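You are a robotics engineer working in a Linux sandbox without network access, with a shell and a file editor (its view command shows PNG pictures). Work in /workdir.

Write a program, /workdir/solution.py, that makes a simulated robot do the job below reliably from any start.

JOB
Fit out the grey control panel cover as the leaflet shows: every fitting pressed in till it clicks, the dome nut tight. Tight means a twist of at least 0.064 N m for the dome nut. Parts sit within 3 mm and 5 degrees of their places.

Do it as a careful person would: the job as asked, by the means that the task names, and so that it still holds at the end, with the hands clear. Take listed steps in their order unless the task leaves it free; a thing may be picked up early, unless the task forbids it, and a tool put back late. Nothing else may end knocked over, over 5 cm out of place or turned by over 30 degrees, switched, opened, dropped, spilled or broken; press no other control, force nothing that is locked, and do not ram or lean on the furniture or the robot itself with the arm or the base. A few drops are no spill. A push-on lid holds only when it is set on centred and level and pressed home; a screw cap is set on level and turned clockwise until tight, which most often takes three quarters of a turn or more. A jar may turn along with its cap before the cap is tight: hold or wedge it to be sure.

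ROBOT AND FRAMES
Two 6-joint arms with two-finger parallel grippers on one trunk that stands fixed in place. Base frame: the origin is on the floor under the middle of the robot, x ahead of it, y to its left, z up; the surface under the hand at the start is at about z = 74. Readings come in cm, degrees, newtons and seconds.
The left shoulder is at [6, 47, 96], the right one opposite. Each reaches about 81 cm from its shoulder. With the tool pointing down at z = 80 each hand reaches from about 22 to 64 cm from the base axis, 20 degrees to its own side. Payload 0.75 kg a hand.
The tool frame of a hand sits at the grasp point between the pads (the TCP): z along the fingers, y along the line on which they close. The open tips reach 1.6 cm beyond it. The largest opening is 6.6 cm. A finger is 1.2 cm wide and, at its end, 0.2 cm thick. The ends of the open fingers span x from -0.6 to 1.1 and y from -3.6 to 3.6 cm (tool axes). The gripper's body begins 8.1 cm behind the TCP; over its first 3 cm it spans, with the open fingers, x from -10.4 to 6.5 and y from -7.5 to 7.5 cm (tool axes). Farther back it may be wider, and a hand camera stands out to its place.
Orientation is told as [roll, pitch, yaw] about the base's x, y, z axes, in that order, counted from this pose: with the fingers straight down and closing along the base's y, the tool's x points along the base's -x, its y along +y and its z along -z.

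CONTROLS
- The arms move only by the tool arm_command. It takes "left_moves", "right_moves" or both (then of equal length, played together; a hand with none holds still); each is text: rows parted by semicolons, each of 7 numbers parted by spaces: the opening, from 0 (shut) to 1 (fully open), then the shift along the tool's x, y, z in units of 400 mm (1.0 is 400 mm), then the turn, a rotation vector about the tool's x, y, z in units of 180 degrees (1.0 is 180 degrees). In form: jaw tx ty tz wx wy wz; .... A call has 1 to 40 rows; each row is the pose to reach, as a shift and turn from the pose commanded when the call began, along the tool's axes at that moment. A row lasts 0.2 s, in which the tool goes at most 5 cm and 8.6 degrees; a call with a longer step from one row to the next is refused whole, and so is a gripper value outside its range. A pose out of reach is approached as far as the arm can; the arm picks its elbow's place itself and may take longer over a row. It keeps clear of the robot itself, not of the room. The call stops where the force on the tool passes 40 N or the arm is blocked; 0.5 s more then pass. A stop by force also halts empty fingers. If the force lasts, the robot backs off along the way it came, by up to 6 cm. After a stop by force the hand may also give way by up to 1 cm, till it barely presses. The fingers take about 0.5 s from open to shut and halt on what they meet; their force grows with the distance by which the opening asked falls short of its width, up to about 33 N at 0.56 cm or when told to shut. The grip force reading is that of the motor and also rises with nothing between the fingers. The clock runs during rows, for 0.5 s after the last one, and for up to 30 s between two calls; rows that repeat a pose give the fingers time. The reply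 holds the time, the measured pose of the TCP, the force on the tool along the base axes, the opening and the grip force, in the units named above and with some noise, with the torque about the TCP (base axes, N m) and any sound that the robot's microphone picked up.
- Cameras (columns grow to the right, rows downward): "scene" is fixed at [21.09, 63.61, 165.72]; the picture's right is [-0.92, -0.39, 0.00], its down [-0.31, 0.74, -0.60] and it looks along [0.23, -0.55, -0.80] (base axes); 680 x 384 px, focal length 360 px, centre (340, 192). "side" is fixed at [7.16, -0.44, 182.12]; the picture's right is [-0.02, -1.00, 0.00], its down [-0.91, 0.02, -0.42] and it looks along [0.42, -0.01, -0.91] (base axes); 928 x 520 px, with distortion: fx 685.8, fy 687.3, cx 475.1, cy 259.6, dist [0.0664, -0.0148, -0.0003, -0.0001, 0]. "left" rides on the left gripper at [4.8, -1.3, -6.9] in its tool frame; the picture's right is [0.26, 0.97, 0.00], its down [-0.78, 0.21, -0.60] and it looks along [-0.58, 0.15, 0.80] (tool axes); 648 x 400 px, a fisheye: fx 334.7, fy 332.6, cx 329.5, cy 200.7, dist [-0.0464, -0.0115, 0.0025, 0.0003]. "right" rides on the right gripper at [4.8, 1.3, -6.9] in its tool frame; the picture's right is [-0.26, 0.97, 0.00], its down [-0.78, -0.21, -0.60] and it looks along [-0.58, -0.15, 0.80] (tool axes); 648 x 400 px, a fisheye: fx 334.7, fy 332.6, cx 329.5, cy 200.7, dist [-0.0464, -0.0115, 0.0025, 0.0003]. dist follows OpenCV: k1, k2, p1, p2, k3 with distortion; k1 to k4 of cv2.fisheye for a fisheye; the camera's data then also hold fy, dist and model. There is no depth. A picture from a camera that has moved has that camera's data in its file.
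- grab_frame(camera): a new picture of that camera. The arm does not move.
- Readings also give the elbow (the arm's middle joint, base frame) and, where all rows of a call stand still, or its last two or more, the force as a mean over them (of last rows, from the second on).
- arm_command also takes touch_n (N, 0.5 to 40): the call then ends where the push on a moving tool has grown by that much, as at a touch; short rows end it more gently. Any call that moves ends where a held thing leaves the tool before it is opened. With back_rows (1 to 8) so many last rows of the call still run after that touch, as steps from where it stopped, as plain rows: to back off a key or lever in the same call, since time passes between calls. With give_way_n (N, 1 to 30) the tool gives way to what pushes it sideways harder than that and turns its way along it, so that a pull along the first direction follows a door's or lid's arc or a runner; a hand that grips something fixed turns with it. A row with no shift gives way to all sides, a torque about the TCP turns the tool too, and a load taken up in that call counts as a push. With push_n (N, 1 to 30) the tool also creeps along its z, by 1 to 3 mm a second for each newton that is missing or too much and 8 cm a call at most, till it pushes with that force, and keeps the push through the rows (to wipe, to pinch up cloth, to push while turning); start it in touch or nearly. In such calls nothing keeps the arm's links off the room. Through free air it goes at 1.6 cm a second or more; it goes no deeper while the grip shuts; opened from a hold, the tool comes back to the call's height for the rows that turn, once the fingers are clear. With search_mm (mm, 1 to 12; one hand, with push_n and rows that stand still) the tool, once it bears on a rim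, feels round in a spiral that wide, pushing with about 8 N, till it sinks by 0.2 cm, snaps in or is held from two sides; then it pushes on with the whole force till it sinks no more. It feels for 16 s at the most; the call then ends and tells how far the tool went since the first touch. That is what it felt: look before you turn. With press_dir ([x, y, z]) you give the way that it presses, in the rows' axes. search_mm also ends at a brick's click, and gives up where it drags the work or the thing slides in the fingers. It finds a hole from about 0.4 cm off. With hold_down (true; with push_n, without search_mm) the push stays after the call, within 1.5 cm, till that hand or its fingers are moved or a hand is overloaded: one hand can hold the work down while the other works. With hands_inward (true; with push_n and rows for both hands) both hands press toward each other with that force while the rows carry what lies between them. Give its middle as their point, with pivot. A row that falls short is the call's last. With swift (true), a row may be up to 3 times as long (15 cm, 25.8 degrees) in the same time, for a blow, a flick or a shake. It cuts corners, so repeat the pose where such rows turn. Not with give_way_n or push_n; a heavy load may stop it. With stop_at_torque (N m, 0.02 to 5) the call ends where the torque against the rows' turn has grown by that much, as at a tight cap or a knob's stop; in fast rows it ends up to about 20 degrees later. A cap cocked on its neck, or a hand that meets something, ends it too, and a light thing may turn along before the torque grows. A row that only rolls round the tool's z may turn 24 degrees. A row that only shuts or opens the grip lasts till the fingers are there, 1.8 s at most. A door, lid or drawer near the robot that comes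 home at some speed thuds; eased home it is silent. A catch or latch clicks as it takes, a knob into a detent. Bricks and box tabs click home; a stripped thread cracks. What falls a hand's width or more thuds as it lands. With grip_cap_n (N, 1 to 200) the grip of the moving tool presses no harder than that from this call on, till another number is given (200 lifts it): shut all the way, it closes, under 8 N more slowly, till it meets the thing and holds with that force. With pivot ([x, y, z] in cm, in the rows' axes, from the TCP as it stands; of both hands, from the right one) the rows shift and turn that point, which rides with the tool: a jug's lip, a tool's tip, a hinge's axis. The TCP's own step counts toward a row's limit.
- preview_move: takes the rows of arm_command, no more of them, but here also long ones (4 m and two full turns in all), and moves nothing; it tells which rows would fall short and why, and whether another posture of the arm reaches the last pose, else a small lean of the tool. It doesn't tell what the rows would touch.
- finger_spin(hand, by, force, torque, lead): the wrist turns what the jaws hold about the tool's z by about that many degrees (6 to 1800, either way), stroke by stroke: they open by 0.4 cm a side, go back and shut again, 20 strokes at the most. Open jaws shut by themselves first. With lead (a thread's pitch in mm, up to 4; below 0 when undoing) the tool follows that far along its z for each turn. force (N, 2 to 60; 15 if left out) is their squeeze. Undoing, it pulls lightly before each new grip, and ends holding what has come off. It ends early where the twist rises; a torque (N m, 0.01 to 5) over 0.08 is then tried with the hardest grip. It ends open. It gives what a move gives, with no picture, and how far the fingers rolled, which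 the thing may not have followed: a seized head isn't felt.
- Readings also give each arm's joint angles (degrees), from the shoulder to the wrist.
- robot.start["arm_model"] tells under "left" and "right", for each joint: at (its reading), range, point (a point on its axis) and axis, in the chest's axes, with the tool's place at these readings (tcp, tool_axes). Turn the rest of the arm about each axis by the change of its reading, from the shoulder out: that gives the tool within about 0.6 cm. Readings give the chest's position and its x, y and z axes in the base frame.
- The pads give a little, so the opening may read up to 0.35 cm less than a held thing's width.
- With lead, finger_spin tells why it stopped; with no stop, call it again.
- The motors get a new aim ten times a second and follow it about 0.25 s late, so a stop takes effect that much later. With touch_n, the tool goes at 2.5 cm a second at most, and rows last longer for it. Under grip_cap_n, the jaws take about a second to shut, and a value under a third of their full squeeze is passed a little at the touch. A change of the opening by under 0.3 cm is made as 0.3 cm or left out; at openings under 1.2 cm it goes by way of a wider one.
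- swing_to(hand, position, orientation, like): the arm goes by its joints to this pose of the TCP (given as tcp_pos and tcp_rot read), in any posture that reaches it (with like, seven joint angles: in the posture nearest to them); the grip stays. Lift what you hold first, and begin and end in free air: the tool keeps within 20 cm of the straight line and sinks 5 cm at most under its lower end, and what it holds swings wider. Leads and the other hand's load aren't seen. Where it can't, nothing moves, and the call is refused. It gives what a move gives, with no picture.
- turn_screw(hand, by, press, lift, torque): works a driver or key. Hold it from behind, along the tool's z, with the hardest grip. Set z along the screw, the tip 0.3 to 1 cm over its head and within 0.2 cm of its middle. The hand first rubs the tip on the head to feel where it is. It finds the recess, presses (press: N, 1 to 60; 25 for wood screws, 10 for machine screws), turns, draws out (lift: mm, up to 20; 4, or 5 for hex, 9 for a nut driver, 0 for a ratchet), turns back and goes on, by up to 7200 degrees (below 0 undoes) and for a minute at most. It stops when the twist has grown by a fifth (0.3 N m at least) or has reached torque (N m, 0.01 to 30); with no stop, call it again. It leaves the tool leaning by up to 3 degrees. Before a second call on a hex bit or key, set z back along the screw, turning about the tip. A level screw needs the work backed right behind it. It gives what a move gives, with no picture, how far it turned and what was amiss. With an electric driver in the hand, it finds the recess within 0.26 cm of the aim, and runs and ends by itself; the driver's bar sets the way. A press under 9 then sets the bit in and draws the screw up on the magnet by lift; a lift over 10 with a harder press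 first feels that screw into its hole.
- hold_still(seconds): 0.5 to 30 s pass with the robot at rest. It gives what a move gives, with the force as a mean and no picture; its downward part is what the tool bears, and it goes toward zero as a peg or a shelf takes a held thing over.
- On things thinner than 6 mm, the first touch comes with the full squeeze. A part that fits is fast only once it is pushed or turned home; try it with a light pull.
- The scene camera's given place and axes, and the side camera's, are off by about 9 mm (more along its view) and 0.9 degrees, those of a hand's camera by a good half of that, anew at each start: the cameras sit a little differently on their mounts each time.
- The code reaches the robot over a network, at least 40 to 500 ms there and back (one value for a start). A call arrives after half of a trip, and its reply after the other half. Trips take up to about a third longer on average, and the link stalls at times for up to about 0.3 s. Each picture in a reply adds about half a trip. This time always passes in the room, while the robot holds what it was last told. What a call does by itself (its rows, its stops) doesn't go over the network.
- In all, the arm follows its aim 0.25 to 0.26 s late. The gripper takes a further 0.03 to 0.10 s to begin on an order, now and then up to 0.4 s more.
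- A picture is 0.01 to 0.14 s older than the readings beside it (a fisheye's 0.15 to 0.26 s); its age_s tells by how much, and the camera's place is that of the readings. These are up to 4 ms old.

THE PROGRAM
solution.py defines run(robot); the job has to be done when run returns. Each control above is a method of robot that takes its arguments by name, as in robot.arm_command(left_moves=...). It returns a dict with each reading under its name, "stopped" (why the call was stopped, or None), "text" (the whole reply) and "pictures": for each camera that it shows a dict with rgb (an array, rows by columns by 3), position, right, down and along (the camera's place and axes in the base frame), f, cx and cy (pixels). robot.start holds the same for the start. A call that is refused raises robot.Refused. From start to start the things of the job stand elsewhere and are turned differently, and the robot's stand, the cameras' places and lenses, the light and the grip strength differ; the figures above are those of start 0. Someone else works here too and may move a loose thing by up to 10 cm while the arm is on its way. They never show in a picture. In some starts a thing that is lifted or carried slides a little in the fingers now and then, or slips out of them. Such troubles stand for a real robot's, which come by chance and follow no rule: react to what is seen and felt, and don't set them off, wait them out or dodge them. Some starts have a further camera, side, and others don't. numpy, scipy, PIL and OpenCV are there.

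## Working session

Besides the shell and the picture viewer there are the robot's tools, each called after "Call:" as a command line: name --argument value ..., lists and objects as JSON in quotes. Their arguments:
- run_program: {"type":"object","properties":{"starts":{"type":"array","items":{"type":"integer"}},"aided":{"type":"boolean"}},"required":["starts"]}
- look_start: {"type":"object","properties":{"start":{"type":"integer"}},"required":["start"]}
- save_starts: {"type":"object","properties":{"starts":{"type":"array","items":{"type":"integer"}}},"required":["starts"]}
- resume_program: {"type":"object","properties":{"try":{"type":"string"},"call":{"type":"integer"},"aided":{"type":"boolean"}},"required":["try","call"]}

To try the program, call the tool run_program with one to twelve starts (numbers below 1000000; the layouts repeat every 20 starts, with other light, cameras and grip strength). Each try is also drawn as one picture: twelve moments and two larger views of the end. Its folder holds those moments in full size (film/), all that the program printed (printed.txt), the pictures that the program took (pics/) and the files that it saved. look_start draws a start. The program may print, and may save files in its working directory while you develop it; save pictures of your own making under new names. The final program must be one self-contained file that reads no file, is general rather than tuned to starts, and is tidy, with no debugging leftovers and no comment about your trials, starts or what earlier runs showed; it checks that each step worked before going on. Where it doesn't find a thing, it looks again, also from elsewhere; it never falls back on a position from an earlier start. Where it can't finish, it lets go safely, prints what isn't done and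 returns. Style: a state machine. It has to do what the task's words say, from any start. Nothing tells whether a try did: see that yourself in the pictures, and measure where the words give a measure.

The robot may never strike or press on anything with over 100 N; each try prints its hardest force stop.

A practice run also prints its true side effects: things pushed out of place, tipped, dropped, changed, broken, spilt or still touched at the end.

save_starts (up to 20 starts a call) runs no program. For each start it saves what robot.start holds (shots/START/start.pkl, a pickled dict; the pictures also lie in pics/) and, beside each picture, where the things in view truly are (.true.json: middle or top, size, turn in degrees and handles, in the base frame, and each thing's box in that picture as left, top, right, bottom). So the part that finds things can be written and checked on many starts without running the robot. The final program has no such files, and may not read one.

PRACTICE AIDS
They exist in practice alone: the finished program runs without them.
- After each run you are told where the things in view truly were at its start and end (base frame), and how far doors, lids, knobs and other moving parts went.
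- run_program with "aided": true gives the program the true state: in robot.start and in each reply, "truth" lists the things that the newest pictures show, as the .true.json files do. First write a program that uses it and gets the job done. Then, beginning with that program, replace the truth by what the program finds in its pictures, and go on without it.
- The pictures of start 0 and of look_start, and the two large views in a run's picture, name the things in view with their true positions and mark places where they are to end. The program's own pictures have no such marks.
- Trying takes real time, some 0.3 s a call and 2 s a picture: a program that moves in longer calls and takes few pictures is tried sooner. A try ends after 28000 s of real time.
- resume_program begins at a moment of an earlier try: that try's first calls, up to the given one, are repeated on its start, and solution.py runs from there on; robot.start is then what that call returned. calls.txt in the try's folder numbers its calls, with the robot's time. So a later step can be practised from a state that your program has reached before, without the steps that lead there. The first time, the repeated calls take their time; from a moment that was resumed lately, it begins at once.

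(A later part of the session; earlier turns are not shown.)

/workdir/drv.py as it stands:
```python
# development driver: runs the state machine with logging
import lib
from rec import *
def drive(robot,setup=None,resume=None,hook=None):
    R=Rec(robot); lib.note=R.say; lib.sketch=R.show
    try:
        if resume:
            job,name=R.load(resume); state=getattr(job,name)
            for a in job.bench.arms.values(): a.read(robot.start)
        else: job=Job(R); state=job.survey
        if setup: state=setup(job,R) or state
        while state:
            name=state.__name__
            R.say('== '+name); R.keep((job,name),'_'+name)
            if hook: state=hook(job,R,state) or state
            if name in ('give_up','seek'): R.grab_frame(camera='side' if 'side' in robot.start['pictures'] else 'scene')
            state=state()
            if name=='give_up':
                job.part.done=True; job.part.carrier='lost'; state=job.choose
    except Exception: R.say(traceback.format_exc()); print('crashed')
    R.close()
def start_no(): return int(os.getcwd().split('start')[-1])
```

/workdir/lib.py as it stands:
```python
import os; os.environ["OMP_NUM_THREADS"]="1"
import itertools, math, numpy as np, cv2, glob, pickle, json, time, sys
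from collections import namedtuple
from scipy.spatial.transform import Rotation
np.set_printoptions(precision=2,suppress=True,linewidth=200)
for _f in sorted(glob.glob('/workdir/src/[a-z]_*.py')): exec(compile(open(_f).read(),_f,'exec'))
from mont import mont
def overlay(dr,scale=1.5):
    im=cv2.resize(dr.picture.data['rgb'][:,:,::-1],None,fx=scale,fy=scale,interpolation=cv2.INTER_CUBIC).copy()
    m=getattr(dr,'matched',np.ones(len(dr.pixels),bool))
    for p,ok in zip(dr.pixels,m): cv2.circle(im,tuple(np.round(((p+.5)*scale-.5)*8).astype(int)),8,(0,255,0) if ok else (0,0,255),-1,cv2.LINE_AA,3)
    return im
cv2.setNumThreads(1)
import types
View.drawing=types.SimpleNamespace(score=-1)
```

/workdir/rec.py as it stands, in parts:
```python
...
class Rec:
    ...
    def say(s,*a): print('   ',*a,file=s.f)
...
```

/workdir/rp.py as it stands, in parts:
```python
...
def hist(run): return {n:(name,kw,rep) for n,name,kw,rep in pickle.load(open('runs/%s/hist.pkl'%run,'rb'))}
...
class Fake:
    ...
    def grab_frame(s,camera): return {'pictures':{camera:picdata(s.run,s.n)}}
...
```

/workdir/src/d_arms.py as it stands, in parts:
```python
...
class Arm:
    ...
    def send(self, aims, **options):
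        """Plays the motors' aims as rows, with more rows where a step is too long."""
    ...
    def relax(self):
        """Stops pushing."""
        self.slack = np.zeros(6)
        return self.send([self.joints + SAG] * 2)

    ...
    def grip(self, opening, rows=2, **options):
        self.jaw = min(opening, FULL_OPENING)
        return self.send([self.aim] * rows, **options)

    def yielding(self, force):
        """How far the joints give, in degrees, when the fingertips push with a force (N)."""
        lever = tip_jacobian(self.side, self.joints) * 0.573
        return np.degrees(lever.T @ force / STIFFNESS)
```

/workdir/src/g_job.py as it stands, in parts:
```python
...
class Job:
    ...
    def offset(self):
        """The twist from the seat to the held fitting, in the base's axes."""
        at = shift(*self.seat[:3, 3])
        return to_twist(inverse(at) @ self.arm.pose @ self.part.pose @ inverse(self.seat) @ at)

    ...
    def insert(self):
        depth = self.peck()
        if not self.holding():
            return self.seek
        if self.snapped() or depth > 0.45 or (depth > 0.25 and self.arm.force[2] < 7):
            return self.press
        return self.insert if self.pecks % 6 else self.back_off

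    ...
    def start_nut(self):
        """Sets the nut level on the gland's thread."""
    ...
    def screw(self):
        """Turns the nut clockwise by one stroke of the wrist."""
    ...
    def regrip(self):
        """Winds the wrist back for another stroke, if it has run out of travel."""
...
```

```bash
cd /workdir; python3 - <<'E'
from rp import *
h=hist('017_start3')
for n in (350,351,355,367,374,390,395):
    name,kw,rep=h[n]; print(n,name,[k for k in rep if k not in('text',)][-4:])
for n,(name,kw,rep) in h.items():
    if 'truth' in rep and rep['truth'] and 300<n:
        for t in rep['truth']:
            if 'gland' in str(t): print(n,name,{k:v for k,v in t.items() if k not in('box','handles')})
E
```

```text
350 arm_command ["left joints allow a turn about the tool's z of", 'chest position', 'chest axes', 'truth']
351 grab_frame ['stopped', 'taken', 'truth']
355 arm_command ["left joints allow a turn about the tool's z of", 'chest position', 'chest axes', 'truth']
367 arm_command ['chest position', 'chest axes', 'heard', 'truth']
374 arm_command ['chest position', 'chest axes', 'stopped in row 8 (left hand)', 'truth']
390 arm_command ["left joints allow a turn about the tool's z of", 'chest position', 'chest axes', 'truth']
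395 arm_command ["left joints allow a turn about the tool's z of", 'chest position', 'chest axes', 'truth']
301 grab_frame {'name': 'cable gland', 'centre': [46.8, 38.7, 76.5], 'size': [2.6, 2.6, 3.1], 'yaw': -92.0, 'tilt': 0, 'foot_top_z': [75.0, 78.1]}
302 arm_command {'name': 'cable gland', 'centre': [46.8, 38.7, 76.5], 'size': [2.6, 2.6, 3.1], 'yaw': -92.0, 'tilt': 0, 'foot_top_z': [75.0, 78.1]}
303 arm_command {'name': 'cable gland', 'centre': [46.8, 38.7, 76.5], 'size': [2.6, 2.6, 3.1], 'yaw': -92.0, 'tilt': 0, 'foot_top_z': [75.0, 78.1]}
304 arm_command {'name': 'cable gland', 'centre': [46.8, 38.7, 76.5], 'size': [2.6, 2.6, 3.1], 'yaw': -92.0, 'tilt': 0, 'foot_top_z': [75.0, 78.1]}
305 grab_frame {'name': 'cable gland', 'centre': [46.8, 38.7, 76.5], 'size': [2.6, 2.6, 3.1], 'yaw': -92.0, 'tilt': 0, 'foot_top_z': [75.0, 78.1]}
306 arm_command {'name': 'cable gland', 'centre': [46.8, 38.7, 76.5], 'size': [2.6, 2.6, 3.1], 'yaw': -92.0, 'tilt': 0, 'foot_top_z': [75.0, 78.1]}
307 arm_command {'name': 'cable gland', 'centre': [46.8, 38.7, 76.6], 'size': [2.6, 2.6, 3.1], 'yaw': -92.0, 'tilt': 0, 'foot_top_z': [75.0, 78.1]}
308 arm_command {'name': 'cable gland', 'centre': [47.9, 14.0, 82.7], 'size': [2.6, 2.6, 3.1], 'yaw': -89.0, 'tilt': 1, 'foot_top_z': [81.1, 84.2]}
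309 arm_command {'name': 'cable gland', 'centre': [47.9, 14.0, 82.6], 'size': [2.6, 2.6, 3.1], 'yaw': -89.0, 'tilt': 1, 'foot_top_z': [81.1, 84.2]}
310 grab_frame {'name': 'cable gland', 'centre': [47.9, 14.0, 82.6], 'size': [2.6, 2.6, 3.1], 'yaw': -89.0, 'tilt': 1, 'foot_top_z': [81.1, 84.2]}
311 arm_command {'name': 'cable gland', 'centre': [48.0, 14.0, 81.5], 'size': [2.6, 2.6, 3.1], 'yaw': -89.0, 'tilt': 1, 'foot_top_z': [79.9, 83.1]}
312 arm_command {'name': 'cable gland', 'centre': [48.0, 14.0, 80.0], 'size': [2.6, 2.6, 3.1], 'yaw': -90.0, 'tilt': 1, 'foot_top_z': [78.4, 81.6]}
313 arm_command {'name': 'cable gland', 'centre': [48.0, 14.0, 79.7], 'size': [2.6, 2.6, 3.1], 'yaw': -90.0, 'tilt': 1, 'foot_top_z': [78.1, 81.2]}
314 arm_command {'name': 'cable gland', 'centre': [48.0, 14.0, 79.6], 'size': [2.6, 2.6, 3.1], 'yaw': -90.0, 'tilt': 1, 'foot_top_z': [78.0, 81.1]}
315 arm_command {'name': 'cable gland', 'centre': [48.0, 14.0, 79.6], 'size': [2.6, 2.6, 3.1], 'yaw': -90.0, 'tilt': 1, 'foot_top_z': [78.0, 81.1]}
316 arm_command {'name': 'cable gland', 'centre': [48.0, 14.0, 79.6], 'size': [2.6, 2.6, 3.1], 'yaw': -90.0, 'tilt': 0, 'foot_top_z': [78.0, 81.1]}
317 arm_command {'name': 'cable gland', 'centre': [48.0, 14.0, 79.6], 'size': [2.6, 2.6, 3.1], 'yaw': -90.0, 'tilt': 0, 'foot_top_z': [78.0, 81.1]}
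318 arm_command {'name': 'cable gland', 'centre': [48.0, 14.0, 79.6], 'size': [2.6, 2.6, 3.1], 'yaw': -90.0, 'tilt': 0, 'foot_top_z': [78.0, 81.1]}
319 arm_command {'name': 'cable gland', 'centre': [48.0, 14.0, 79.6], 'size': [2.6, 2.6, 3.1], 'yaw': -90.0, 'tilt': 0, 'foot_top_z': [78.0, 81.1]}
320 arm_command {'name': 'cable gland', 'centre': [48.0, 14.0, 79.6], 'size': [2.6, 2.6, 3.1], 'yaw': -90.0, 'tilt': 0, 'foot_top_z': [78.0, 81.1]}
321 grab_frame {'name': 'cable gland', 'centre': [48.0, 14.0, 79.6], 'size': [2.6, 2.6, 3.1], 'yaw': -90.0, 'tilt': 0, 'foot_top_z': [78.0, 81.1]}
322 arm_command {'name': 'cable gland', 'centre': [48.0, 14.0, 79.6], 'size': [2.6, 2.6, 3.1], 'yaw': -90.0, 'tilt': 0, 'foot_top_z': [78.0, 81.1]}
323 arm_command {'name': 'cable gland', 'centre': [48.0, 14.0, 79.6], 'size': [2.6, 2.6, 3.1], 'yaw': -90.0, 'tilt': 0, 'foot_top_z': [78.0, 81.1]}
324 arm_command {'name': 'cable gland', 'centre': [48.0, 14.0, 79.6], 'size': [2.6, 2.6, 3.1], 'yaw': -90.0, 'tilt': 0, 'foot_top_z': [78.0, 81.1]}
325 arm_command {'name': 'cable gland', 'centre': [48.0, 14.0, 79.6], 'size': [2.6, 2.6, 3.1], 'yaw': -90.0, 'tilt': 0, 'foot_top_z': [78.0, 81.1]}
326 arm_command {'name': 'cable gland', 'centre': [48.0, 14.0, 79.6], 'size': [2.6, 2.6, 3.1], 'yaw': -90.0, 'tilt': 0, 'foot_top_z': [78.0, 81.1]}
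327 arm_command {'name': 'cable gland', 'centre': [48.0, 14.0, 79.6], 'size': [2.6, 2.6, 3.1], 'yaw': -90.0, 'tilt': 0, 'foot_top_z': [78.0, 81.1]}
328 grab_frame {'name': 'cable gland', 'centre': [48.0, 14.0, 79.6], 'size': [2.6, 2.6, 3.1], 'yaw': -90.0, 'tilt': 0, 'foot_top_z': [78.0, 81.1]}
329 arm_command {'name': 'cable gland', 'centre': [48.0, 14.0, 79.6], 'size': [2.6, 2.6, 3.1], 'yaw': -90.0, 'tilt': 0, 'foot_top_z': [78.0, 81.1]}
330 arm_command {'name': 'cable gland', 'centre': [48.0, 14.1, 79.6], 'size': [2.6, 2.6, 3.1], 'yaw': -90.0, 'tilt': 0, 'foot_top_z': [78.0, 81.1]}
331 arm_command {'name': 'cable gland', 'centre': [48.1, 14.0, 79.6], 'size': [2.6, 2.6, 3.1], 'yaw': -90.0, 'tilt': 0, 'foot_top_z': [78.0, 81.1]}
332 arm_command {'name': 'cable gland', 'centre': [48.1, 14.0, 79.6], 'size': [2.6, 2.6, 3.1], 'yaw': -90.0, 'tilt': 0, 'foot_top_z': [78.0, 81.1]}
333 arm_command {'name': 'cable gland', 'centre': [48.1, 14.0, 79.6], 'size': [2.6, 2.6, 3.1], 'yaw': -90.0, 'tilt': 0, 'foot_top_z': [78.0, 81.1]}
334 arm_command {'name': 'cable gland', 'centre': [48.1, 14.0, 79.6], 'size': [2.6, 2.6, 3.1], 'yaw': -90.0, 'tilt': 0, 'foot_top_z': [78.0, 81.1]}
335 arm_command {'name': 'cable gland', 'centre': [48.1, 14.0, 79.6], 'size': [2.6, 2.6, 3.1], 'yaw': -90.0, 'tilt': 0, 'foot_top_z': [78.0, 81.1]}
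336 arm_command {'name': 'cable gland', 'centre': [48.1, 14.0, 79.6], 'size': [2.6, 2.6, 3.1], 'yaw': -90.0, 'tilt': 0, 'foot_top_z': [78.0, 81.1]}
337 arm_command {'name': 'cable gland', 'centre': [48.1, 14.0, 79.6], 'size': [2.6, 2.6, 3.1], 'yaw': -90.0, 'tilt': 0, 'foot_top_z': [78.0, 81.1]}
338 arm_command {'name': 'cable gland', 'centre': [48.1, 14.1, 79.6], 'size': [2.6, 2.6, 3.1], 'yaw': -90.0, 'tilt': 0, 'foot_top_z': [78.0, 81.1]}
339 arm_command {'name': 'cable gland', 'centre': [48.0, 14.1, 79.6], 'size': [2.6, 2.6, 3.1], 'yaw': -90.0, 'tilt': 0, 'foot_top_z': [78.0, 81.1]}
340 arm_command {'name': 'cable gland', 'centre': [48.1, 14.0, 79.6], 'size': [2.6, 2.6, 3.1], 'yaw': -90.0, 'tilt': 0, 'foot_top_z': [78.0, 81.1]}
341 arm_command {'name': 'cable gland', 'centre': [48.1, 14.0, 79.6], 'size': [2.6, 2.6, 3.1], 'yaw': -90.0, 'tilt': 0, 'foot_top_z': [78.0, 81.1]}
342 arm_command {'name': 'cable gland', 'centre': [48.1, 14.0, 79.6], 'size': [2.6, 2.6, 3.1], 'yaw': -90.0, 'tilt': 0, 'foot_top_z': [78.0, 81.1]}
343 arm_command {'name': 'cable gland', 'centre': [48.1, 14.0, 79.6], 'size': [2.6, 2.6, 3.1], 'yaw': -90.0, 'tilt': 0, 'foot_top_z': [78.0, 81.1]}
344 grab_frame {'name': 'cable gland', 'centre': [48.1, 14.0, 79.6], 'size': [2.6, 2.6, 3.1], 'yaw': -90.0, 'tilt': 0, 'foot_top_z': [78.0, 81.1]}
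345 arm_command {'name': 'cable gland', 'centre': [48.1, 14.0, 79.6], 'size': [2.6, 2.6, 3.1], 'yaw': -90.0, 'tilt': 0, 'foot_top_z': [78.0, 81.1]}
346 arm_command {'name': 'cable gland', 'centre': [48.1, 14.0, 79.6], 'size': [2.6, 2.6, 3.1], 'yaw': -90.0, 'tilt': 0, 'foot_top_z': [78.0, 81.1]}
347 arm_command {'name': 'cable gland', 'centre': [48.1, 14.0, 79.6], 'size': [2.6, 2.6, 3.1], 'yaw': -90.0, 'tilt': 0, 'foot_top_z': [78.0, 81.1]}
348 arm_command {'name': 'cable gland', 'centre': [48.1, 14.0, 79.6], 'size': [2.6, 2.6, 3.1], 'yaw': -90.0, 'tilt': 0, 'foot_top_z': [78.0, 81.1]}
349 arm_command {'name': 'cable gland', 'centre': [48.1, 14.0, 79.6], 'size': [2.6, 2.6, 3.1], 'yaw': -90.0, 'tilt': 0, 'foot_top_z': [78.0, 81.1]}
350 arm_command {'name': 'cable gland', 'centre': [48.1, 14.0, 79.6], 'size': [2.6, 2.6, 3.1], 'yaw': -90.0, 'tilt': 0, 'foot_top_z': [78.0, 81.1]}
351 grab_frame {'name': 'cable gland', 'centre': [48.1, 14.0, 79.6], 'size': [2.6, 2.6, 3.1], 'yaw': -90.0, 'tilt': 0, 'foot_top_z': [78.0, 81.1]}
352 arm_command {'name': 'cable gland', 'centre': [48.1, 14.0, 79.6], 'size': [2.6, 2.6, 3.1], 'yaw': -90.0, 'tilt': 0, 'foot_top_z': [78.0, 81.1]}
353 arm_command {'name': 'cable gland', 'centre': [48.1, 14.0, 79.6], 'size': [2.6, 2.6, 3.1], 'yaw': -90.0, 'tilt': 0, 'foot_top_z': [78.0, 81.1]}
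354 arm_command {'name': 'cable gland', 'centre': [48.2, 13.9, 79.6], 'size': [2.6, 2.6, 3.1], 'yaw': -90.0, 'tilt': 0, 'foot_top_z': [78.0, 81.1]}
355 arm_command {'name': 'cable gland', 'centre': [48.1, 13.9, 79.6], 'size': [2.6, 2.6, 3.1], 'yaw': -90.0, 'tilt': 0, 'foot_top_z': [78.0, 81.1]}
356 arm_command {'name': 'cable gland', 'centre': [48.1, 13.9, 79.6], 'size': [2.6, 2.6, 3.1], 'yaw': -90.0, 'tilt': 0, 'foot_top_z': [78.0, 81.1]}
357 arm_command {'name': 'cable gland', 'centre': [48.1, 13.9, 79.6], 'size': [2.6, 2.6, 3.1], 'yaw': -90.0, 'tilt': 0, 'foot_top_z': [78.0, 81.1]}
358 arm_command {'name': 'cable gland', 'centre': [48.1, 13.9, 79.6], 'size': [2.6, 2.6, 3.1], 'yaw': -90.0, 'tilt': 0, 'foot_top_z': [78.0, 81.1]}
359 arm_command {'name': 'cable gland', 'centre': [48.2, 14.0, 79.6], 'size': [2.6, 2.6, 3.1], 'yaw': -90.0, 'tilt': 0, 'foot_top_z': [78.0, 81.1]}
360 arm_command {'name': 'cable gland', 'centre': [48.2, 14.0, 79.6], 'size': [2.6, 2.6, 3.1], 'yaw': -90.0, 'tilt': 0, 'foot_top_z': [78.0, 81.1]}
361 arm_command {'name': 'cable gland', 'centre': [48.1, 14.0, 79.6], 'size': [2.6, 2.6, 3.1], 'yaw': -90.0, 'tilt': 0, 'foot_top_z': [78.0, 81.1]}
362 arm_command {'name': 'cable gland', 'centre': [48.1, 14.0, 79.6], 'size': [2.6, 2.6, 3.1], 'yaw': -90.0, 'tilt': 0, 'foot_top_z': [78.1, 81.2]}
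363 arm_command {'name': 'cable gland', 'centre': [48.1, 14.0, 79.6], 'size': [2.6, 2.6, 3.1], 'yaw': -90.0, 'tilt': 0, 'foot_top_z': [78.0, 81.1]}
364 arm_command {'name': 'cable gland', 'centre': [48.1, 14.0, 79.6], 'size': [2.6, 2.6, 3.1], 'yaw': -90.0, 'tilt': 0, 'foot_top_z': [78.0, 81.1]}
365 arm_command {'name': 'cable gland', 'centre': [48.1, 14.0, 79.6], 'size': [2.6, 2.6, 3.1], 'yaw': -90.0, 'tilt': 0, 'foot_top_z': [78.0, 81.1]}
366 arm_command {'name': 'cable gland', 'centre': [48.1, 14.0, 79.6], 'size': [2.6, 2.6, 3.1], 'yaw': -90.0, 'tilt': 0, 'foot_top_z': [78.0, 81.1]}
367 arm_command {'name': 'cable gland', 'centre': [48.2, 14.0, 79.6], 'size': [2.6, 2.6, 3.1], 'yaw': -92.0, 'tilt': 0, 'foot_top_z': [78.0, 81.1]}
368 arm_command {'name': 'cable gland', 'centre': [48.2, 14.0, 79.7], 'size': [2.6, 2.6, 3.1], 'yaw': -91.0, 'tilt': 1, 'foot_top_z': [78.1, 81.3]}
369 arm_command {'name': 'cable gland', 'centre': [48.2, 14.0, 79.7], 'size': [2.6, 2.6, 3.1], 'yaw': -91.0, 'tilt': 0, 'foot_top_z': [78.1, 81.2]}
370 arm_command {'name': 'cable gland', 'centre': [48.2, 14.0, 79.7], 'size': [2.6, 2.6, 3.1], 'yaw': -91.0, 'tilt': 0, 'foot_top_z': [78.1, 81.2]}
371 arm_command {'name': 'cable gland', 'centre': [48.2, 14.0, 79.7], 'size': [2.6, 2.6, 3.1], 'yaw': -90.0, 'tilt': 2, 'foot_top_z': [78.1, 81.3]}
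372 arm_command {'name': 'cable gland', 'centre': [48.2, 14.0, 79.7], 'size': [2.6, 2.6, 3.1], 'yaw': -90.0, 'tilt': 2, 'foot_top_z': [78.1, 81.3]}
373 arm_command {'name': 'cable gland', 'centre': [48.2, 13.9, 79.7], 'size': [2.6, 2.6, 3.1], 'yaw': -92.0, 'tilt': 2, 'foot_top_z': [78.1, 81.3]}
374 arm_command {'name': 'cable gland', 'centre': [48.0, 14.0, 79.7], 'size': [2.6, 2.6, 3.1], 'yaw': -88.0, 'tilt': 2, 'foot_top_z': [78.1, 81.3]}
375 arm_command {'name': 'cable gland', 'centre': [48.0, 14.0, 79.7], 'size': [2.6, 2.6, 3.1], 'yaw': -89.0, 'tilt': 2, 'foot_top_z': [78.1, 81.3]}
376 arm_command {'name': 'cable gland', 'centre': [48.0, 14.0, 79.7], 'size': [2.6, 2.6, 3.1], 'yaw': -90.0, 'tilt': 2, 'foot_top_z': [78.1, 81.3]}
377 arm_command {'name': 'cable gland', 'centre': [48.0, 14.0, 79.7], 'size': [2.6, 2.6, 3.1], 'yaw': -91.0, 'tilt': 2, 'foot_top_z': [78.1, 81.3]}
378 arm_command {'name': 'cable gland', 'centre': [48.0, 14.0, 79.7], 'size': [2.6, 2.6, 3.1], 'yaw': -92.0, 'tilt': 2, 'foot_top_z': [78.1, 81.3]}
379 arm_command {'name': 'cable gland', 'centre': [48.0, 14.0, 79.7], 'size': [2.6, 2.6, 3.1], 'yaw': -92.0, 'tilt': 2, 'foot_top_z': [78.1, 81.3]}
380 arm_command {'name': 'cable gland', 'centre': [48.0, 14.0, 79.7], 'size': [2.6, 2.6, 3.1], 'yaw': -92.0, 'tilt': 2, 'foot_top_z': [78.1, 81.3]}
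381 arm_command {'name': 'cable gland', 'centre': [48.0, 14.0, 79.7], 'size': [2.6, 2.6, 3.1], 'yaw': -91.0, 'tilt': 2, 'foot_top_z': [78.1, 81.3]}
382 arm_command {'name': 'cable gland', 'centre': [48.0, 14.0, 79.7], 'size': [2.6, 2.6, 3.1], 'yaw': -90.0, 'tilt': 0, 'foot_top_z': [78.1, 81.2]}
383 arm_command {'name': 'cable gland', 'centre': [48.1, 14.0, 79.7], 'size': [2.6, 2.6, 3.1], 'yaw': -90.0, 'tilt': 0, 'foot_top_z': [78.1, 81.2]}
384 arm_command {'name': 'cable gland', 'centre': [48.2, 14.1, 79.7], 'size': [2.6, 2.6, 3.1], 'yaw': -90.0, 'tilt': 1, 'foot_top_z': [78.1, 81.3]}
385 arm_command {'name': 'cable gland', 'centre': [48.2, 14.1, 79.7], 'size': [2.6, 2.6, 3.1], 'yaw': -90.0, 'tilt': 1, 'foot_top_z': [78.1, 81.3]}
386 arm_command {'name': 'cable gland', 'centre': [48.2, 14.1, 79.7], 'size': [2.6, 2.6, 3.1], 'yaw': -89.0, 'tilt': 0, 'foot_top_z': [78.1, 81.2]}
387 arm_command {'name': 'cable gland', 'centre': [48.1, 14.1, 79.7], 'size': [2.6, 2.6, 3.1], 'yaw': -90.0, 'tilt': 0, 'foot_top_z': [78.1, 81.3]}
388 arm_command {'name': 'cable gland', 'centre': [48.1, 14.1, 79.7], 'size': [2.6, 2.6, 3.1], 'yaw': -91.0, 'tilt': 0, 'foot_top_z': [78.1, 81.3]}
389 arm_command {'name': 'cable gland', 'centre': [48.2, 14.1, 79.7], 'size': [2.6, 2.6, 3.1], 'yaw': -92.0, 'tilt': 0, 'foot_top_z': [78.1, 81.3]}
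390 arm_command {'name': 'cable gland', 'centre': [48.2, 14.1, 79.7], 'size': [2.6, 2.6, 3.1], 'yaw': -92.0, 'tilt': 0, 'foot_top_z': [78.1, 81.3]}
391 arm_command {'name': 'cable gland', 'centre': [48.2, 14.1, 79.7], 'size': [2.6, 2.6, 3.1], 'yaw': -92.0, 'tilt': 0, 'foot_top_z': [78.1, 81.3]}
392 arm_command {'name': 'cable gland', 'centre': [48.1, 14.1, 79.7], 'size': [2.6, 2.6, 3.1], 'yaw': -92.0, 'tilt': 0, 'foot_top_z': [78.1, 81.3]}
393 arm_command {'name': 'cable gland', 'centre': [48.1, 14.1, 79.7], 'size': [2.6, 2.6, 3.1], 'yaw': -92.0, 'tilt': 0, 'foot_top_z': [78.1, 81.2]}
394 arm_command {'name': 'cable gland', 'centre': [48.1, 14.1, 79.7], 'size': [2.6, 2.6, 3.1], 'yaw': -92.0, 'tilt': 0, 'foot_top_z': [78.1, 81.2]}
395 arm_command {'name': 'cable gland', 'centre': [48.1, 14.1, 79.7], 'size': [2.6, 2.6, 3.1], 'yaw': -92.0, 'tilt': 0, 'foot_top_z': [78.1, 81.2]}
396 arm_command {'name': 'cable gland', 'centre': [48.1, 14.1, 79.7], 'size': [2.6, 2.6, 3.1], 'yaw': -92.0, 'tilt': 0, 'foot_top_z': [78.1, 81.2]}
397 arm_command {'name': 'cable gland', 'centre': [48.1, 14.1, 79.7], 'size': [2.6, 2.6, 3.1], 'yaw': -92.0, 'tilt': 0, 'foot_top_z': [78.1, 81.2]}
398 arm_command {'name': 'cable gland', 'centre': [48.1, 14.1, 79.7], 'size': [2.6, 2.6, 3.1], 'yaw': -92.0, 'tilt': 1, 'foot_top_z': [78.1, 81.3]}
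< truncated lines 106-110 >
...oot_top_z': [78.0, 81.1]}
404 arm_command {'name': 'cable gland', 'centre': [48.1, 14.1, 79.5], 'size': [2.6, 2.6, 3.1], 'yaw': -90.0, 'tilt': 0, 'foot_top_z': [78.0, 81.1]}
405 arm_command {'name': 'cable gland', 'centre': [48.1, 14.1, 79.5], 'size': [2.6, 2.6, 3.1], 'yaw': -90.0, 'tilt': 0, 'foot_top_z': [78.0, 81.1]}
406 arm_command {'name': 'cable gland', 'centre': [48.1, 14.1, 79.5], 'size': [2.6, 2.6, 3.1], 'yaw': -90.0, 'tilt': 0, 'foot_top_z': [78.0, 81.1]}
407 grab_frame {'name': 'cable gland', 'centre': [48.1, 14.1, 79.5], 'size': [2.6, 2.6, 3.1], 'yaw': -90.0, 'tilt': 0, 'foot_top_z': [78.0, 81.1]}
408 arm_command {'name': 'cable gland', 'centre': [48.1, 14.1, 79.5], 'size': [2.6, 2.6, 3.1], 'yaw': -90.0, 'tilt': 0, 'foot_top_z': [78.0, 81.1]}
409 arm_command {'name': 'cable gland', 'centre': [48.1, 14.1, 79.5], 'size': [2.6, 2.6, 3.1], 'yaw': -90.0, 'tilt': 0, 'foot_top_z': [78.0, 81.1]}
410 grab_frame {'name': 'cable gland', 'centre': [48.1, 14.1, 79.5], 'size': [2.6, 2.6, 3.1], 'yaw': -90.0, 'tilt': 0, 'foot_top_z': [78.0, 81.1]}
411 arm_command {'name': 'cable gland', 'centre': [48.1, 14.1, 79.5], 'size': [2.6, 2.6, 3.1], 'yaw': -90.0, 'tilt': 0, 'foot_top_z': [78.0, 81.1]}
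412 arm_command {'name': 'cable gland', 'centre': [48.1, 14.1, 79.6], 'size': [2.6, 2.6, 3.1], 'yaw': -90.0, 'tilt': 1, 'foot_top_z': [78.0, 81.1]}
413 arm_command {'name': 'cable gland', 'centre': [48.2, 14.1, 82.0], 'size': [2.6, 2.6, 3.1], 'yaw': 30.0, 'tilt': 1, 'foot_top_z': [80.4, 83.6]}
414 arm_command {'name': 'cable gland', 'centre': [48.2, 14.1, 82.0], 'size': [2.6, 2.6, 3.1], 'yaw': 30.0, 'tilt': 1, 'foot_top_z': [80.4, 83.6]}
415 grab_frame {'name': 'cable gland', 'centre': [48.2, 14.1, 82.0], 'size': [2.6, 2.6, 3.1], 'yaw': 30.0, 'tilt': 1, 'foot_top_z': [80.4, 83.6]}
416 arm_command {'name': 'cable gland', 'centre': [48.0, 14.3, 81.4], 'size': [2.6, 2.6, 3.1], 'yaw': 29.0, 'tilt': 2, 'foot_top_z': [79.8, 83.0]}
417 arm_command {'name': 'cable gland', 'centre': [48.0, 14.3, 81.2], 'size': [2.6, 2.6, 3.1], 'yaw': 29.0, 'tilt': 2, 'foot_top_z': [79.6, 82.8]}
418 arm_command {'name': 'cable gland', 'centre': [48.0, 14.2, 80.7], 'size': [2.6, 2.6, 3.1], 'yaw': 29.0, 'tilt': 1, 'foot_top_z': [79.2, 82.3]}
419 arm_command {'name': 'cable gland', 'centre': [48.1, 14.1, 80.3], 'size': [2.6, 2.6, 3.1], 'yaw': -1.0, 'tilt': 1, 'foot_top_z': [78.7, 81.8]}
420 arm_command {'name': 'cable gland', 'centre': [48.1, 14.1, 80.3], 'size': [2.6, 2.6, 3.1], 'yaw': -2.0, 'tilt': 1, 'foot_top_z': [78.7, 81.8]}
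421 arm_command {'name': 'cable gland', 'centre': [48.1, 14.1, 80.3], 'size': [2.6, 2.6, 3.1], 'yaw': -2.0, 'tilt': 1, 'foot_top_z': [78.7, 81.8]}
422 arm_command {'name': 'cable gland', 'centre': [48.1, 14.1, 80.3], 'size': [2.6, 2.6, 3.1], 'yaw': -2.0, 'tilt': 0, 'foot_top_z': [78.7, 81.8]}
423 arm_command {'name': 'cable gland', 'centre': [48.1, 14.1, 80.3], 'size': [2.6, 2.6, 3.1], 'yaw': -2.0, 'tilt': 0, 'foot_top_z': [78.7, 81.9]}
424 arm_command {'name': 'cable gland', 'centre': [48.1, 14.1, 79.7], 'size': [2.6, 2.6, 3.1], 'yaw': -1.0, 'tilt': 0, 'foot_top_z': [78.1, 81.2]}
425 arm_command {'name': 'cable gland', 'centre': [48.1, 14.1, 79.7], 'size': [2.6, 2.6, 3.1], 'yaw': -1.0, 'tilt': 0, 'foot_top_z': [78.1, 81.2]}
426 arm_command {'name': 'cable gland', 'centre': [48.1, 14.1, 79.7], 'size': [2.6, 2.6, 3.1], 'yaw': -1.0, 'tilt': 0, 'foot_top_z': [78.1, 81.2]}
427 arm_command {'name': 'cable gland', 'centre': [48.1, 14.1, 79.7], 'size': [2.6, 2.6, 3.1], 'yaw': -1.0, 'tilt': 0, 'foot_top_z': [78.1, 81.2]}
428 arm_command {'name': 'cable gland', 'centre': [48.1, 14.1, 79.7], 'size': [2.6, 2.6, 3.1], 'yaw': -1.0, 'tilt': 0, 'foot_top_z': [78.1, 81.2]}
429 grab_frame {'name': 'cable gland', 'centre': [48.1, 14.1, 79.7], 'size': [2.6, 2.6, 3.1], 'yaw': -1.0, 'tilt': 0, 'foot_top_z': [78.1, 81.2]}
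430 arm_command {'name': 'cable gland', 'centre': [48.1, 14.1, 79.7], 'size': [2.6, 2.6, 3.1], 'yaw': -1.0, 'tilt': 0, 'foot_top_z': [78.1, 81.2]}
431 arm_command {'name': 'cable gland', 'centre': [48.1, 14.1, 79.7], 'size': [2.6, 2.6, 3.1], 'yaw': -1.0, 'tilt': 0, 'foot_top_z': [78.1, 81.2]}
432 arm_command {'name': 'cable gland', 'centre': [48.1, 14.1, 79.7], 'size': [2.6, 2.6, 3.1], 'yaw': -1.0, 'tilt': 0, 'foot_top_z': [78.1, 81.2]}
433 arm_command {'name': 'cable gland', 'centre': [48.1, 14.1, 79.7], 'size': [2.6, 2.6, 3.1], 'yaw': -1.0, 'tilt': 0, 'foot_top_z': [78.1, 81.2]}
434 arm_command {'name': 'cable gland', 'centre': [48.1, 14.1, 79.7], 'size': [2.6, 2.6, 3.1], 'yaw': -1.0, 'tilt': 0, 'foot_top_z': [78.1, 81.2]}
435 arm_command {'name': 'cable gland', 'centre': [48.1, 14.1, 79.7], 'size': [2.6, 2.6, 3.1], 'yaw': -1.0, 'tilt': 0, 'foot_top_z': [78.1, 81.2]}
436 grab_frame {'name': 'cable gland', 'centre': [48.1, 14.1, 79.7], 'size': [2.6, 2.6, 3.1], 'yaw': -1.0, 'tilt': 0, 'foot_top_z': [78.1, 81.2]}
437 arm_command {'name': 'cable gland', 'centre': [48.1, 14.1, 79.7], 'size': [2.6, 2.6, 3.1], 'yaw': -1.0, 'tilt': 0, 'foot_top_z': [78.1, 81.2]}
438 arm_command {'name': 'cable gland', 'centre': [48.1, 14.1, 79.7], 'size': [2.6, 2.6, 3.1], 'yaw': -1.0, 'tilt': 0, 'foot_top_z': [78.1, 81.2]}
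439 arm_command {'name': 'cable gland', 'centre': [48.1, 14.0, 79.7], 'size': [2.6, 2.6, 3.1], 'yaw': -1.0, 'tilt': 0, 'foot_top_z': [78.1, 81.2]}
440 arm_command {'name': 'cable gland', 'centre': [48.1, 14.0, 79.7], 'size': [2.6, 2.6, 3.1], 'yaw': -1.0, 'tilt': 0, 'foot_top_z': [78.1, 81.2]}
441 arm_command {'name': 'cable gland', 'centre': [48.1, 14.0, 79.7], 'size': [2.6, 2.6, 3.1], 'yaw': -1.0, 'tilt': 0, 'foot_top_z': [78.1, 81.2]}
442 arm_command {'name': 'cable gland', 'centre': [48.1, 14.0, 79.7], 'size': [2.6, 2.6, 3.1], 'yaw': -1.0, 'tilt': 0, 'foot_top_z': [78.1, 81.2]}
443 arm_command {'name': 'cable gland', 'centre': [48.1, 14.0, 79.7], 'size': [2.6, 2.6, 3.1], 'yaw': -1.0, 'tilt': 0, 'foot_top_z': [78.1, 81.2]}
444 arm_command {'name': 'cable gland', 'centre': [48.1, 14.0, 79.7], 'size': [2.6, 2.6, 3.1], 'yaw': -1.0, 'tilt': 0, 'foot_top_z': [78.1, 81.2]}
445 arm_command {'name': 'cable gland', 'centre': [48.1, 14.0, 79.7], 'size': [2.6, 2.6, 3.1], 'yaw': -1.0, 'tilt': 0, 'foot_top_z': [78.1, 81.2]}
446 arm_command {'name': 'cable gland', 'centre': [48.1, 14.0, 79.7], 'size': [2.6, 2.6, 3.1], 'yaw': -1.0, 'tilt': 0, 'foot_top_z': [78.1, 81.2]}
447 grab_frame {'name': 'cable gland', 'centre': [48.1, 14.0, 79.7], 'size': [2.6, 2.6, 3.1], 'yaw': -1.0, 'tilt': 0, 'foot_top_z': [78.1, 81.2]}
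448 arm_command {'name': 'cable gland', 'centre': [48.1, 14.0, 79.7], 'size': [2.6, 2.6, 3.1], 'yaw': -1.0, 'tilt': 0, 'foot_top_z': [78.1, 81.2]}
449 arm_command {'name': 'cable gland', 'centre': [48.1, 14.0, 79.7], 'size': [2.6, 2.6, 3.1], 'yaw': -1.0, 'tilt': 0, 'foot_top_z': [78.1, 81.2]}
450 arm_command {'name': 'cable gland', 'centre': [48.1, 14.0, 79.7], 'size': [2.6, 2.6, 3.1], 'yaw': -1.0, 'tilt': 0, 'foot_top_z': [78.1, 81.2]}
451 arm_command {'name': 'cable gland', 'centre': [48.1, 14.0, 79.7], 'size': [2.6, 2.6, 3.1], 'yaw': -1.0, 'tilt': 0, 'foot_top_z': [78.1, 81.2]}
452 arm_command {'name': 'cable gland', 'centre': [48.1, 14.0, 79.7], 'size': [2.6, 2.6, 3.1], 'yaw': -1.0, 'tilt': 0, 'foot_top_z': [78.1, 81.2]}
453 arm_command {'name': 'cable gland', 'centre': [48.1, 14.0, 79.7], 'size': [2.6, 2.6, 3.1], 'yaw': -1.0, 'tilt': 0, 'foot_top_z': [78.1, 81.2]}
454 grab_frame {'name': 'cable gland', 'centre': [48.1, 14.0, 79.7], 'size': [2.6, 2.6, 3.1], 'yaw': -1.0, 'tilt': 0, 'foot_top_z': [78.1, 81.2]}
455 arm_command {'name': 'cable gland', 'centre': [48.1, 14.0, 79.7], 'size': [2.6, 2.6, 3.1], 'yaw': -1.0, 'tilt': 0, 'foot_top_z': [78.1, 81.2]}
456 arm_command {'name': 'cable gland', 'centre': [48.1, 14.0, 79.7], 'size': [2.6, 2.6, 3.1], 'yaw': -1.0, 'tilt': 0, 'foot_top_z': [78.1, 81.2]}
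457 grab_frame {'name': 'cable gland', 'centre': [48.1, 14.0, 79.7], 'size': [2.6, 2.6, 3.1], 'yaw': -1.0, 'tilt': 0, 'foot_top_z': [78.1, 81.2]}
458 arm_command {'name': 'cable gland', 'centre': [48.1, 14.0, 79.7], 'size': [2.6, 2.6, 3.1], 'yaw': -1.0, 'tilt': 0, 'foot_top_z': [78.1, 81.2]}
459 arm_command {'name': 'cable gland', 'centre': [48.1, 14.0, 79.7], 'size': [2.6, 2.6, 3.1], 'yaw': -1.0, 'tilt': 0, 'foot_top_z': [78.1, 81.2]}
460 arm_command {'name': 'cable gland', 'centre': [48.1, 14.0, 79.7], 'size': [2.6, 2.6, 3.1], 'yaw': -1.0, 'tilt': 0, 'foot_top_z': [78.1, 81.2]}
461 arm_command {'name': 'cable gland', 'centre': [48.1, 14.0, 79.7], 'size': [2.6, 2.6, 3.1], 'yaw': -1.0, 'tilt': 0, 'foot_top_z': [78.1, 81.2]}
462 grab_frame {'name': 'cable gland', 'centre': [48.1, 14.0, 79.7], 'size': [2.6, 2.6, 3.1], 'yaw': -1.0, 'tilt': 0, 'foot_top_z': [78.1, 81.2]}
463 arm_command {'name': 'cable gland', 'centre': [48.1, 14.0, 79.7], 'size': [2.6, 2.6, 3.1], 'yaw': -1.0, 'tilt': 0, 'foot_top_z': [78.1, 81.2]}
464 arm_command {'name': 'cable gland', 'centre': [48.1, 14.0, 79.7], 'size': [2.6, 2.6, 3.1], 'yaw': -1.0, 'tilt': 0, 'foot_top_z': [78.1, 81.2]}
465 arm_command {'name': 'cable gland', 'centre': [48.1, 14.0, 79.7], 'size': [2.6, 2.6, 3.1], 'yaw': -1.0, 'tilt': 0, 'foot_top_z': [78.1, 81.2]}
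466 arm_command {'name': 'cable gland', 'centre': [48.1, 14.0, 79.7], 'size': [2.6, 2.6, 3.1], 'yaw': -1.0, 'tilt': 0, 'foot_top_z': [78.1, 81.2]}
467 arm_command {'name': 'cable gland', 'centre': [48.1, 14.0, 79.7], 'size': [2.6, 2.6, 3.1], 'yaw': -1.0, 'tilt': 0, 'foot_top_z': [78.1, 81.2]}
468 arm_command {'name': 'cable gland', 'centre': [48.1, 14.0, 79.7], 'size': [2.6, 2.6, 3.1], 'yaw': -1.0, 'tilt': 0, 'foot_top_z': [78.1, 81.2]}
469 arm_command {'name': 'cable gland', 'centre': [48.1, 14.0, 79.7], 'size': [2.6, 2.6, 3.1], 'yaw': -1.0, 'tilt': 0, 'foot_top_z': [78.1, 81.2]}
470 arm_command {'name': 'cable gland', 'centre': [48.1, 14.0, 79.7], 'size': [2.6, 2.6, 3.1], 'yaw': -1.0, 'tilt': 0, 'foot_top_z': [78.1, 81.2]}
471 arm_command {'name': 'cable gland', 'centre': [48.1, 14.0, 79.7], 'size': [2.6, 2.6, 3.1], 'yaw': -1.0, 'tilt': 0, 'foot_top_z': [78.1, 81.2]}
472 grab_frame {'name': 'cable gland', 'centre': [48.1, 14.0, 79.7], 'size': [2.6, 2.6, 3.1], 'yaw': -1.0, 'tilt': 0, 'foot_top_z': [78.1, 81.2]}
473 arm_command {'name': 'cable gland', 'centre': [48.1, 14.0, 79.7], 'size': [2.6, 2.6, 3.1], 'yaw': -1.0, 'tilt': 0, 'foot_top_z': [78.1, 81.2]}
474 arm_command {'name': 'cable gland', 'centre': [48.1, 14.0, 79.7], 'size': [2.6, 2.6, 3.1], 'yaw': -1.0, 'tilt': 0, 'foot_top_z': [78.1, 81.2]}
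475 arm_command {'name': 'cable gland', 'centre': [48.1, 14.0, 79.7], 'size': [2.6, 2.6, 3.1], 'yaw': -1.0, 'tilt': 0, 'foot_top_z': [78.1, 81.2]}
476 arm_command {'name': 'cable gland', 'centre': [48.1, 14.0, 79.7], 'size': [2.6, 2.6, 3.1], 'yaw': -1.0, 'tilt': 0, 'foot_top_z': [78.1, 81.2]}
477 arm_command {'name': 'cable gland', 'centre': [48.1, 14.0, 79.7], 'size': [2.6, 2.6, 3.1], 'yaw': -1.0, 'tilt': 0, 'foot_top_z': [78.1, 81.2]}
478 grab_frame {'name': 'cable gland', 'centre': [48.1, 14.0, 79.7], 'size': [2.6, 2.6, 3.1], 'yaw': -1.0, 'tilt': 0, 'foot_top_z': [78.1, 81.2]}
479 arm_command {'name': 'cable gland', 'centre': [48.1, 14.0, 79.7], 'size': [2.6, 2.6, 3.1], 'yaw': -1.0, 'tilt': 0, 'foot_top_z': [78.1, 81.2]}
480 arm_command {'name': 'cable gland', 'centre': [48.0, 14.1, 79.7], 'size': [2.6, 2.6, 3.1], 'yaw': -1.0, 'tilt': 0, 'foot_top_z': [78.1, 81.2]}
481 arm_command {'name': 'cable gland', 'centre': [48.1, 14.0, 79.7], 'size': [2.6, 2.6, 3.1], 'yaw': -1.0, 'tilt': 0, 'foot_top_z': [78.1, 81.2]}
482 arm_command {'name': 'cable gland', 'centre': [48.2, 14.0, 79.7], 'size': [2.6, 2.6, 3.1], 'yaw': -1.0, 'tilt': 0, 'foot_top_z': [78.1, 81.2]}
483 arm_command {'name': 'cable gland', 'centre': [48.2, 14.0, 79.7], 'size': [2.6, 2.6, 3.1], 'yaw': -1.0, 'tilt': 0, 'foot_top_z': [78.1, 81.2]}
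484 arm_command {'name': 'cable gland', 'centre': [48.2, 14.0, 79.7], 'size': [2.6, 2.6, 3.1], 'yaw': -1.0, 'tilt': 0, 'foot_top_z': [78.1, 81.2]}
485 arm_command {'name': 'cable gland', 'centre': [48.2, 14.0, 79.7], 'size': [2.6, 2.6, 3.1], 'yaw': -1.0, 'tilt': 0, 'foot_top_z': [78.1, 81.2]}
486 arm_command {'name': 'cable gland', 'centre': [48.2, 14.0, 79.7], 'size': [2.6, 2.6, 3.1], 'yaw': -1.0, 'tilt': 0, 'foot_top_z': [78.1, 81.2]}
487 arm_command {'name': 'cable gland', 'centre': [48.2, 14.0, 79.7], 'size': [2.6, 2.6, 3.1], 'yaw': -1.0, 'tilt': 0, 'foot_top_z': [78.1, 81.2]}
488 arm_command {'name': 'cable gland', 'centre': [48.1, 14.0, 79.7], 'size': [2.6, 2.6, 3.1], 'yaw': -1.0, 'tilt': 0, 'foot_top_z': [78.1, 81.2]}
489 arm_command {'name': 'cable gland', 'centre': [48.0, 14.1, 79.7], 'size': [2.6, 2.6, 3.1], 'yaw': -1.0, 'tilt': 0, 'foot_top_z': [78.1, 81.2]}
490 arm_command {'name': 'cable gland', 'centre': [48.2, 14.0, 79.7], 'size': [2.6, 2.6, 3.1], 'yaw': -1.0, 'tilt': 0, 'foot_top_z': [78.1, 81.2]}
491 arm_command {'name': 'cable gland', 'centre': [48.2, 14.0, 79.7], 'size': [2.6, 2.6, 3.1], 'yaw': -1.0, 'tilt': 0, 'foot_top_z': [78.1, 81.2]}
492 arm_command {'name': 'cable gland', 'centre': [48.2, 14.0, 79.7], 'size': [2.6, 2.6, 3.1], 'yaw': -1.0, 'tilt': 0, 'foot_top_z': [78.1, 81.2]}
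493 arm_command {'name': 'cable gland', 'centre': [48.2, 14.0, 79.7], 'size': [2.6, 2.6, 3.1], 'yaw': -1.0, 'tilt': 0, 'foot_top_z': [78.1, 81.2]}
494 arm_command {'name': 'cable gland', 'centre': [48.2, 14.0, 79.7], 'size': [2.6, 2.6, 3.1], 'yaw': -1.0, 'tilt': 0, 'foot_top_z': [78.1, 81.2]}
495 grab_frame {'name': 'cable gland', 'centre': [48.2, 14.0, 79.7], 'size': [2.6, 2.6, 3.1], 'yaw': -1.0, 'tilt': 0, 'foot_top_z': [78.1, 81.2]}
496 arm_command {'name': 'cable gland', 'centre': [48.2, 14.0, 79.7], 'size': [2.6, 2.6, 3.1], 'yaw': -1.0, 'tilt': 0, 'foot_top_z': [78.1, 81.2]}
497 arm_command {'name': 'cable gland', 'centre': [48.2, 14.0, 79.7], 'size': [2.6, 2.6, 3.1], 'yaw': -1.0, 'tilt': 0, 'foot_top_z': [78.1, 81.2]}
498 arm_command {'name': 'cable gland', 'centre': [48.2, 14.0, 79.7], 'size': [2.6, 2.6, 3.1], 'yaw': -1.0, 'tilt': 0, 'foot_top_z': [78.1, 81.2]}
499 arm_command {'name': 'cable gland', 'centre': [48.2, 14.0, 79.7], 'size': [2.6, 2.6, 3.1], 'yaw': -1.0, 'tilt': 0, 'foot_top_z': [78.1, 81.2]}
500 arm_command {'name': 'cable gland', 'centre': [48.2, 14.0, 79.7], 'size': [2.6, 2.6, 3.1], 'yaw': -1.0, 'tilt': 0, 'foot_top_z': [78.1, 81.2]}
501 arm_command {'name': 'cable gland', 'centre': [48.2, 14.0, 79.7], 'size': [2.6, 2.6, 3.1], 'yaw': -1.0, 'tilt': 0, 'foot_top_z': [78.1, 81.2]}
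502 grab_frame {'name': 'cable gland', 'centre': [48.2, 14.0, 79.7], 'size': [2.6, 2.6, 3.1], 'yaw': -1.0, 'tilt': 0, 'foot_top_z': [78.1, 81.2]}
503 arm_command {'name': 'cable gland', 'centre': [48.2, 14.0, 79.7], 'size': [2.6, 2.6, 3.1], 'yaw': -1.0, 'tilt': 0, 'foot_top_z': [78.1, 81.2]}
504 arm_command {'name': 'cable gland', 'centre': [48.2, 14.0, 79.7], 'size': [2.6, 2.6, 3.1], 'yaw': -1.0, 'tilt': 0, 'foot_top_z': [78.1, 81.2]}
```

```bash
cd /workdir; ls runs/017_start3/st | grep -E "^3[4-6]" | tr '\n' ' '; cp solution.py sol_dev.py; cat > solution.py <<'E'
import sys; sys.path.insert(0,'/workdir')
from drv import *
def gl(rep):
    for t in rep.get('truth',[]):
        if 'gland' in t['name']: return t['centre'],t['yaw'],t['tilt']
def exp(job,R):
    arm=job.arm
    def st(tag,rep): R.say('EXP',tag,job.offset(),arm.force,arm.sounds,gl(rep),arm.opening)
    job.start_nut(); job.screw(); job.regrip(); job.screw()
    R.grab_frame(camera='left')
    arm.relax(); arm.grip(0,grip_cap_n=200); rest=arm.aim
    for name,d in (('up',(0,0,1)),('down',(0,0,-1)),('x',(1,0,0)),('down',(0,0,-1)),('y',(0,1,0)),('down',(0,0,-1))):
        n=len(arm.sounds)
        for f in ((2,4,6,8,10,13,16,20,24) if name!='down' else (4,8,12,16,20,25,30)):
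            rep=arm.send([rest+arm.yielding(f*np.array(d))]*3); st('%s %d'%(name,f),rep)
            if len(arm.sounds)>n or np.abs(job.offset()[:2]).max()>0.7 or job.offset()[2]>1.0: break
        rep=arm.send([rest]*3); st('rest',rep)
    return lambda: None
def run(robot): drive(robot,setup=exp,resume='/workdir/runs/017_start3/st/352_start_nut.pkl')
E
```

```text
341_approach.pkl 341_choose.pkl 347_grasp.pkl 348_carry.pkl 349_aim.pkl 352_start_nut.pkl 354_screw.pkl 355_regrip.pkl 360_screw.pkl 361_regrip.pkl 366_screw.pkl 367_regrip.pkl 
```

Call:
resume_program --try "017_start3" --call 352 --aided true

```text
start 3: the program ran to its end; ended at 783 s after 38 calls; force stops 0; side effects: cv nut is still touched; picture: runs/018_start3/film.png
truly, at the start (base frame, cm): stop collar middle [55.8, -36.5, 76.2], turned -83.0 degrees; display bezel middle [59.7, 42.8, 76.2], turned -92.0 degrees; vent grille middle [59.3, 32.3, 76.2], turned -92.0 degrees; vent grille middle [62.3, -23.4, 76.2], turned -83.0 degrees; lamp lens middle [55.2, -22.8, 76.4], turned -83.0 degrees; lamp lens middle [52.3, 31.0, 76.4], turned -92.0 degrees; lamp lens middle [52.5, 36.5, 76.4], turned -92.0 degrees; push key middle [47.0, 32.2, 76.2], turned -92.0 degrees; push key middle [50.1, -24.4, 76.2], turned -83.0 degrees; rubber grommet middle [52.7, 43.5, 76.2], turned -92.0 degrees; rubber grommet middle [55.9, -28.7, 76.2], turned -83.0 degrees; cable gland middle [46.8, 38.7, 76.5], turned -92.0 degrees; push rivet middle [42.0, 31.9, 76.0], turned -92.0 degrees; push rivet middle [42.0, 36.9, 76.0], turned -92.0 degrees; push rivet middle [45.0, -24.5, 76.0], turned -83.0 degrees; push rivet middle [45.6, -29.4, 76.0], turned -83.0 degrees
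truly, at the end (base frame, cm): stop collar middle [48.1, -4.1, 79.2], turned -88.0 degrees; display bezel middle [58.6, 4.9, 79.2], turned -90.0 degrees; vent grille middle [58.6, 14.4, 79.2], turned -89.0 degrees; vent grille middle [58.7, -4.6, 79.2], turned -90.0 degrees; lamp lens middle [52.6, 9.4, 79.4], turned -30.0 degrees; lamp lens middle [52.6, 4.9, 79.4], turned -109.0 degrees; lamp lens middle [52.6, 0.4, 79.4], turned -130.0 degrees; push key middle [47.0, 7.5, 79.2], turned -89.0 degrees; push key middle [47.0, 2.3, 79.2], turned -90.0 degrees; rubber grommet middle [53.2, 18.4, 79.3], turned -118.0 degrees; rubber grommet middle [53.3, -8.6, 79.3], turned -73.0 degrees; cable gland middle [48.0, 13.9, 79.7], turned -90.0 degrees; push rivet middle [61.0, 19.7, 79.1], turned -99.0 degrees; push rivet middle [45.4, 19.7, 79.1], turned -110.0 degrees; push rivet middle [61.1, -9.9, 79.1], turned -59.0 degrees; push rivet middle [45.5, -9.9, 79.1], turned -60.0 degrees
```

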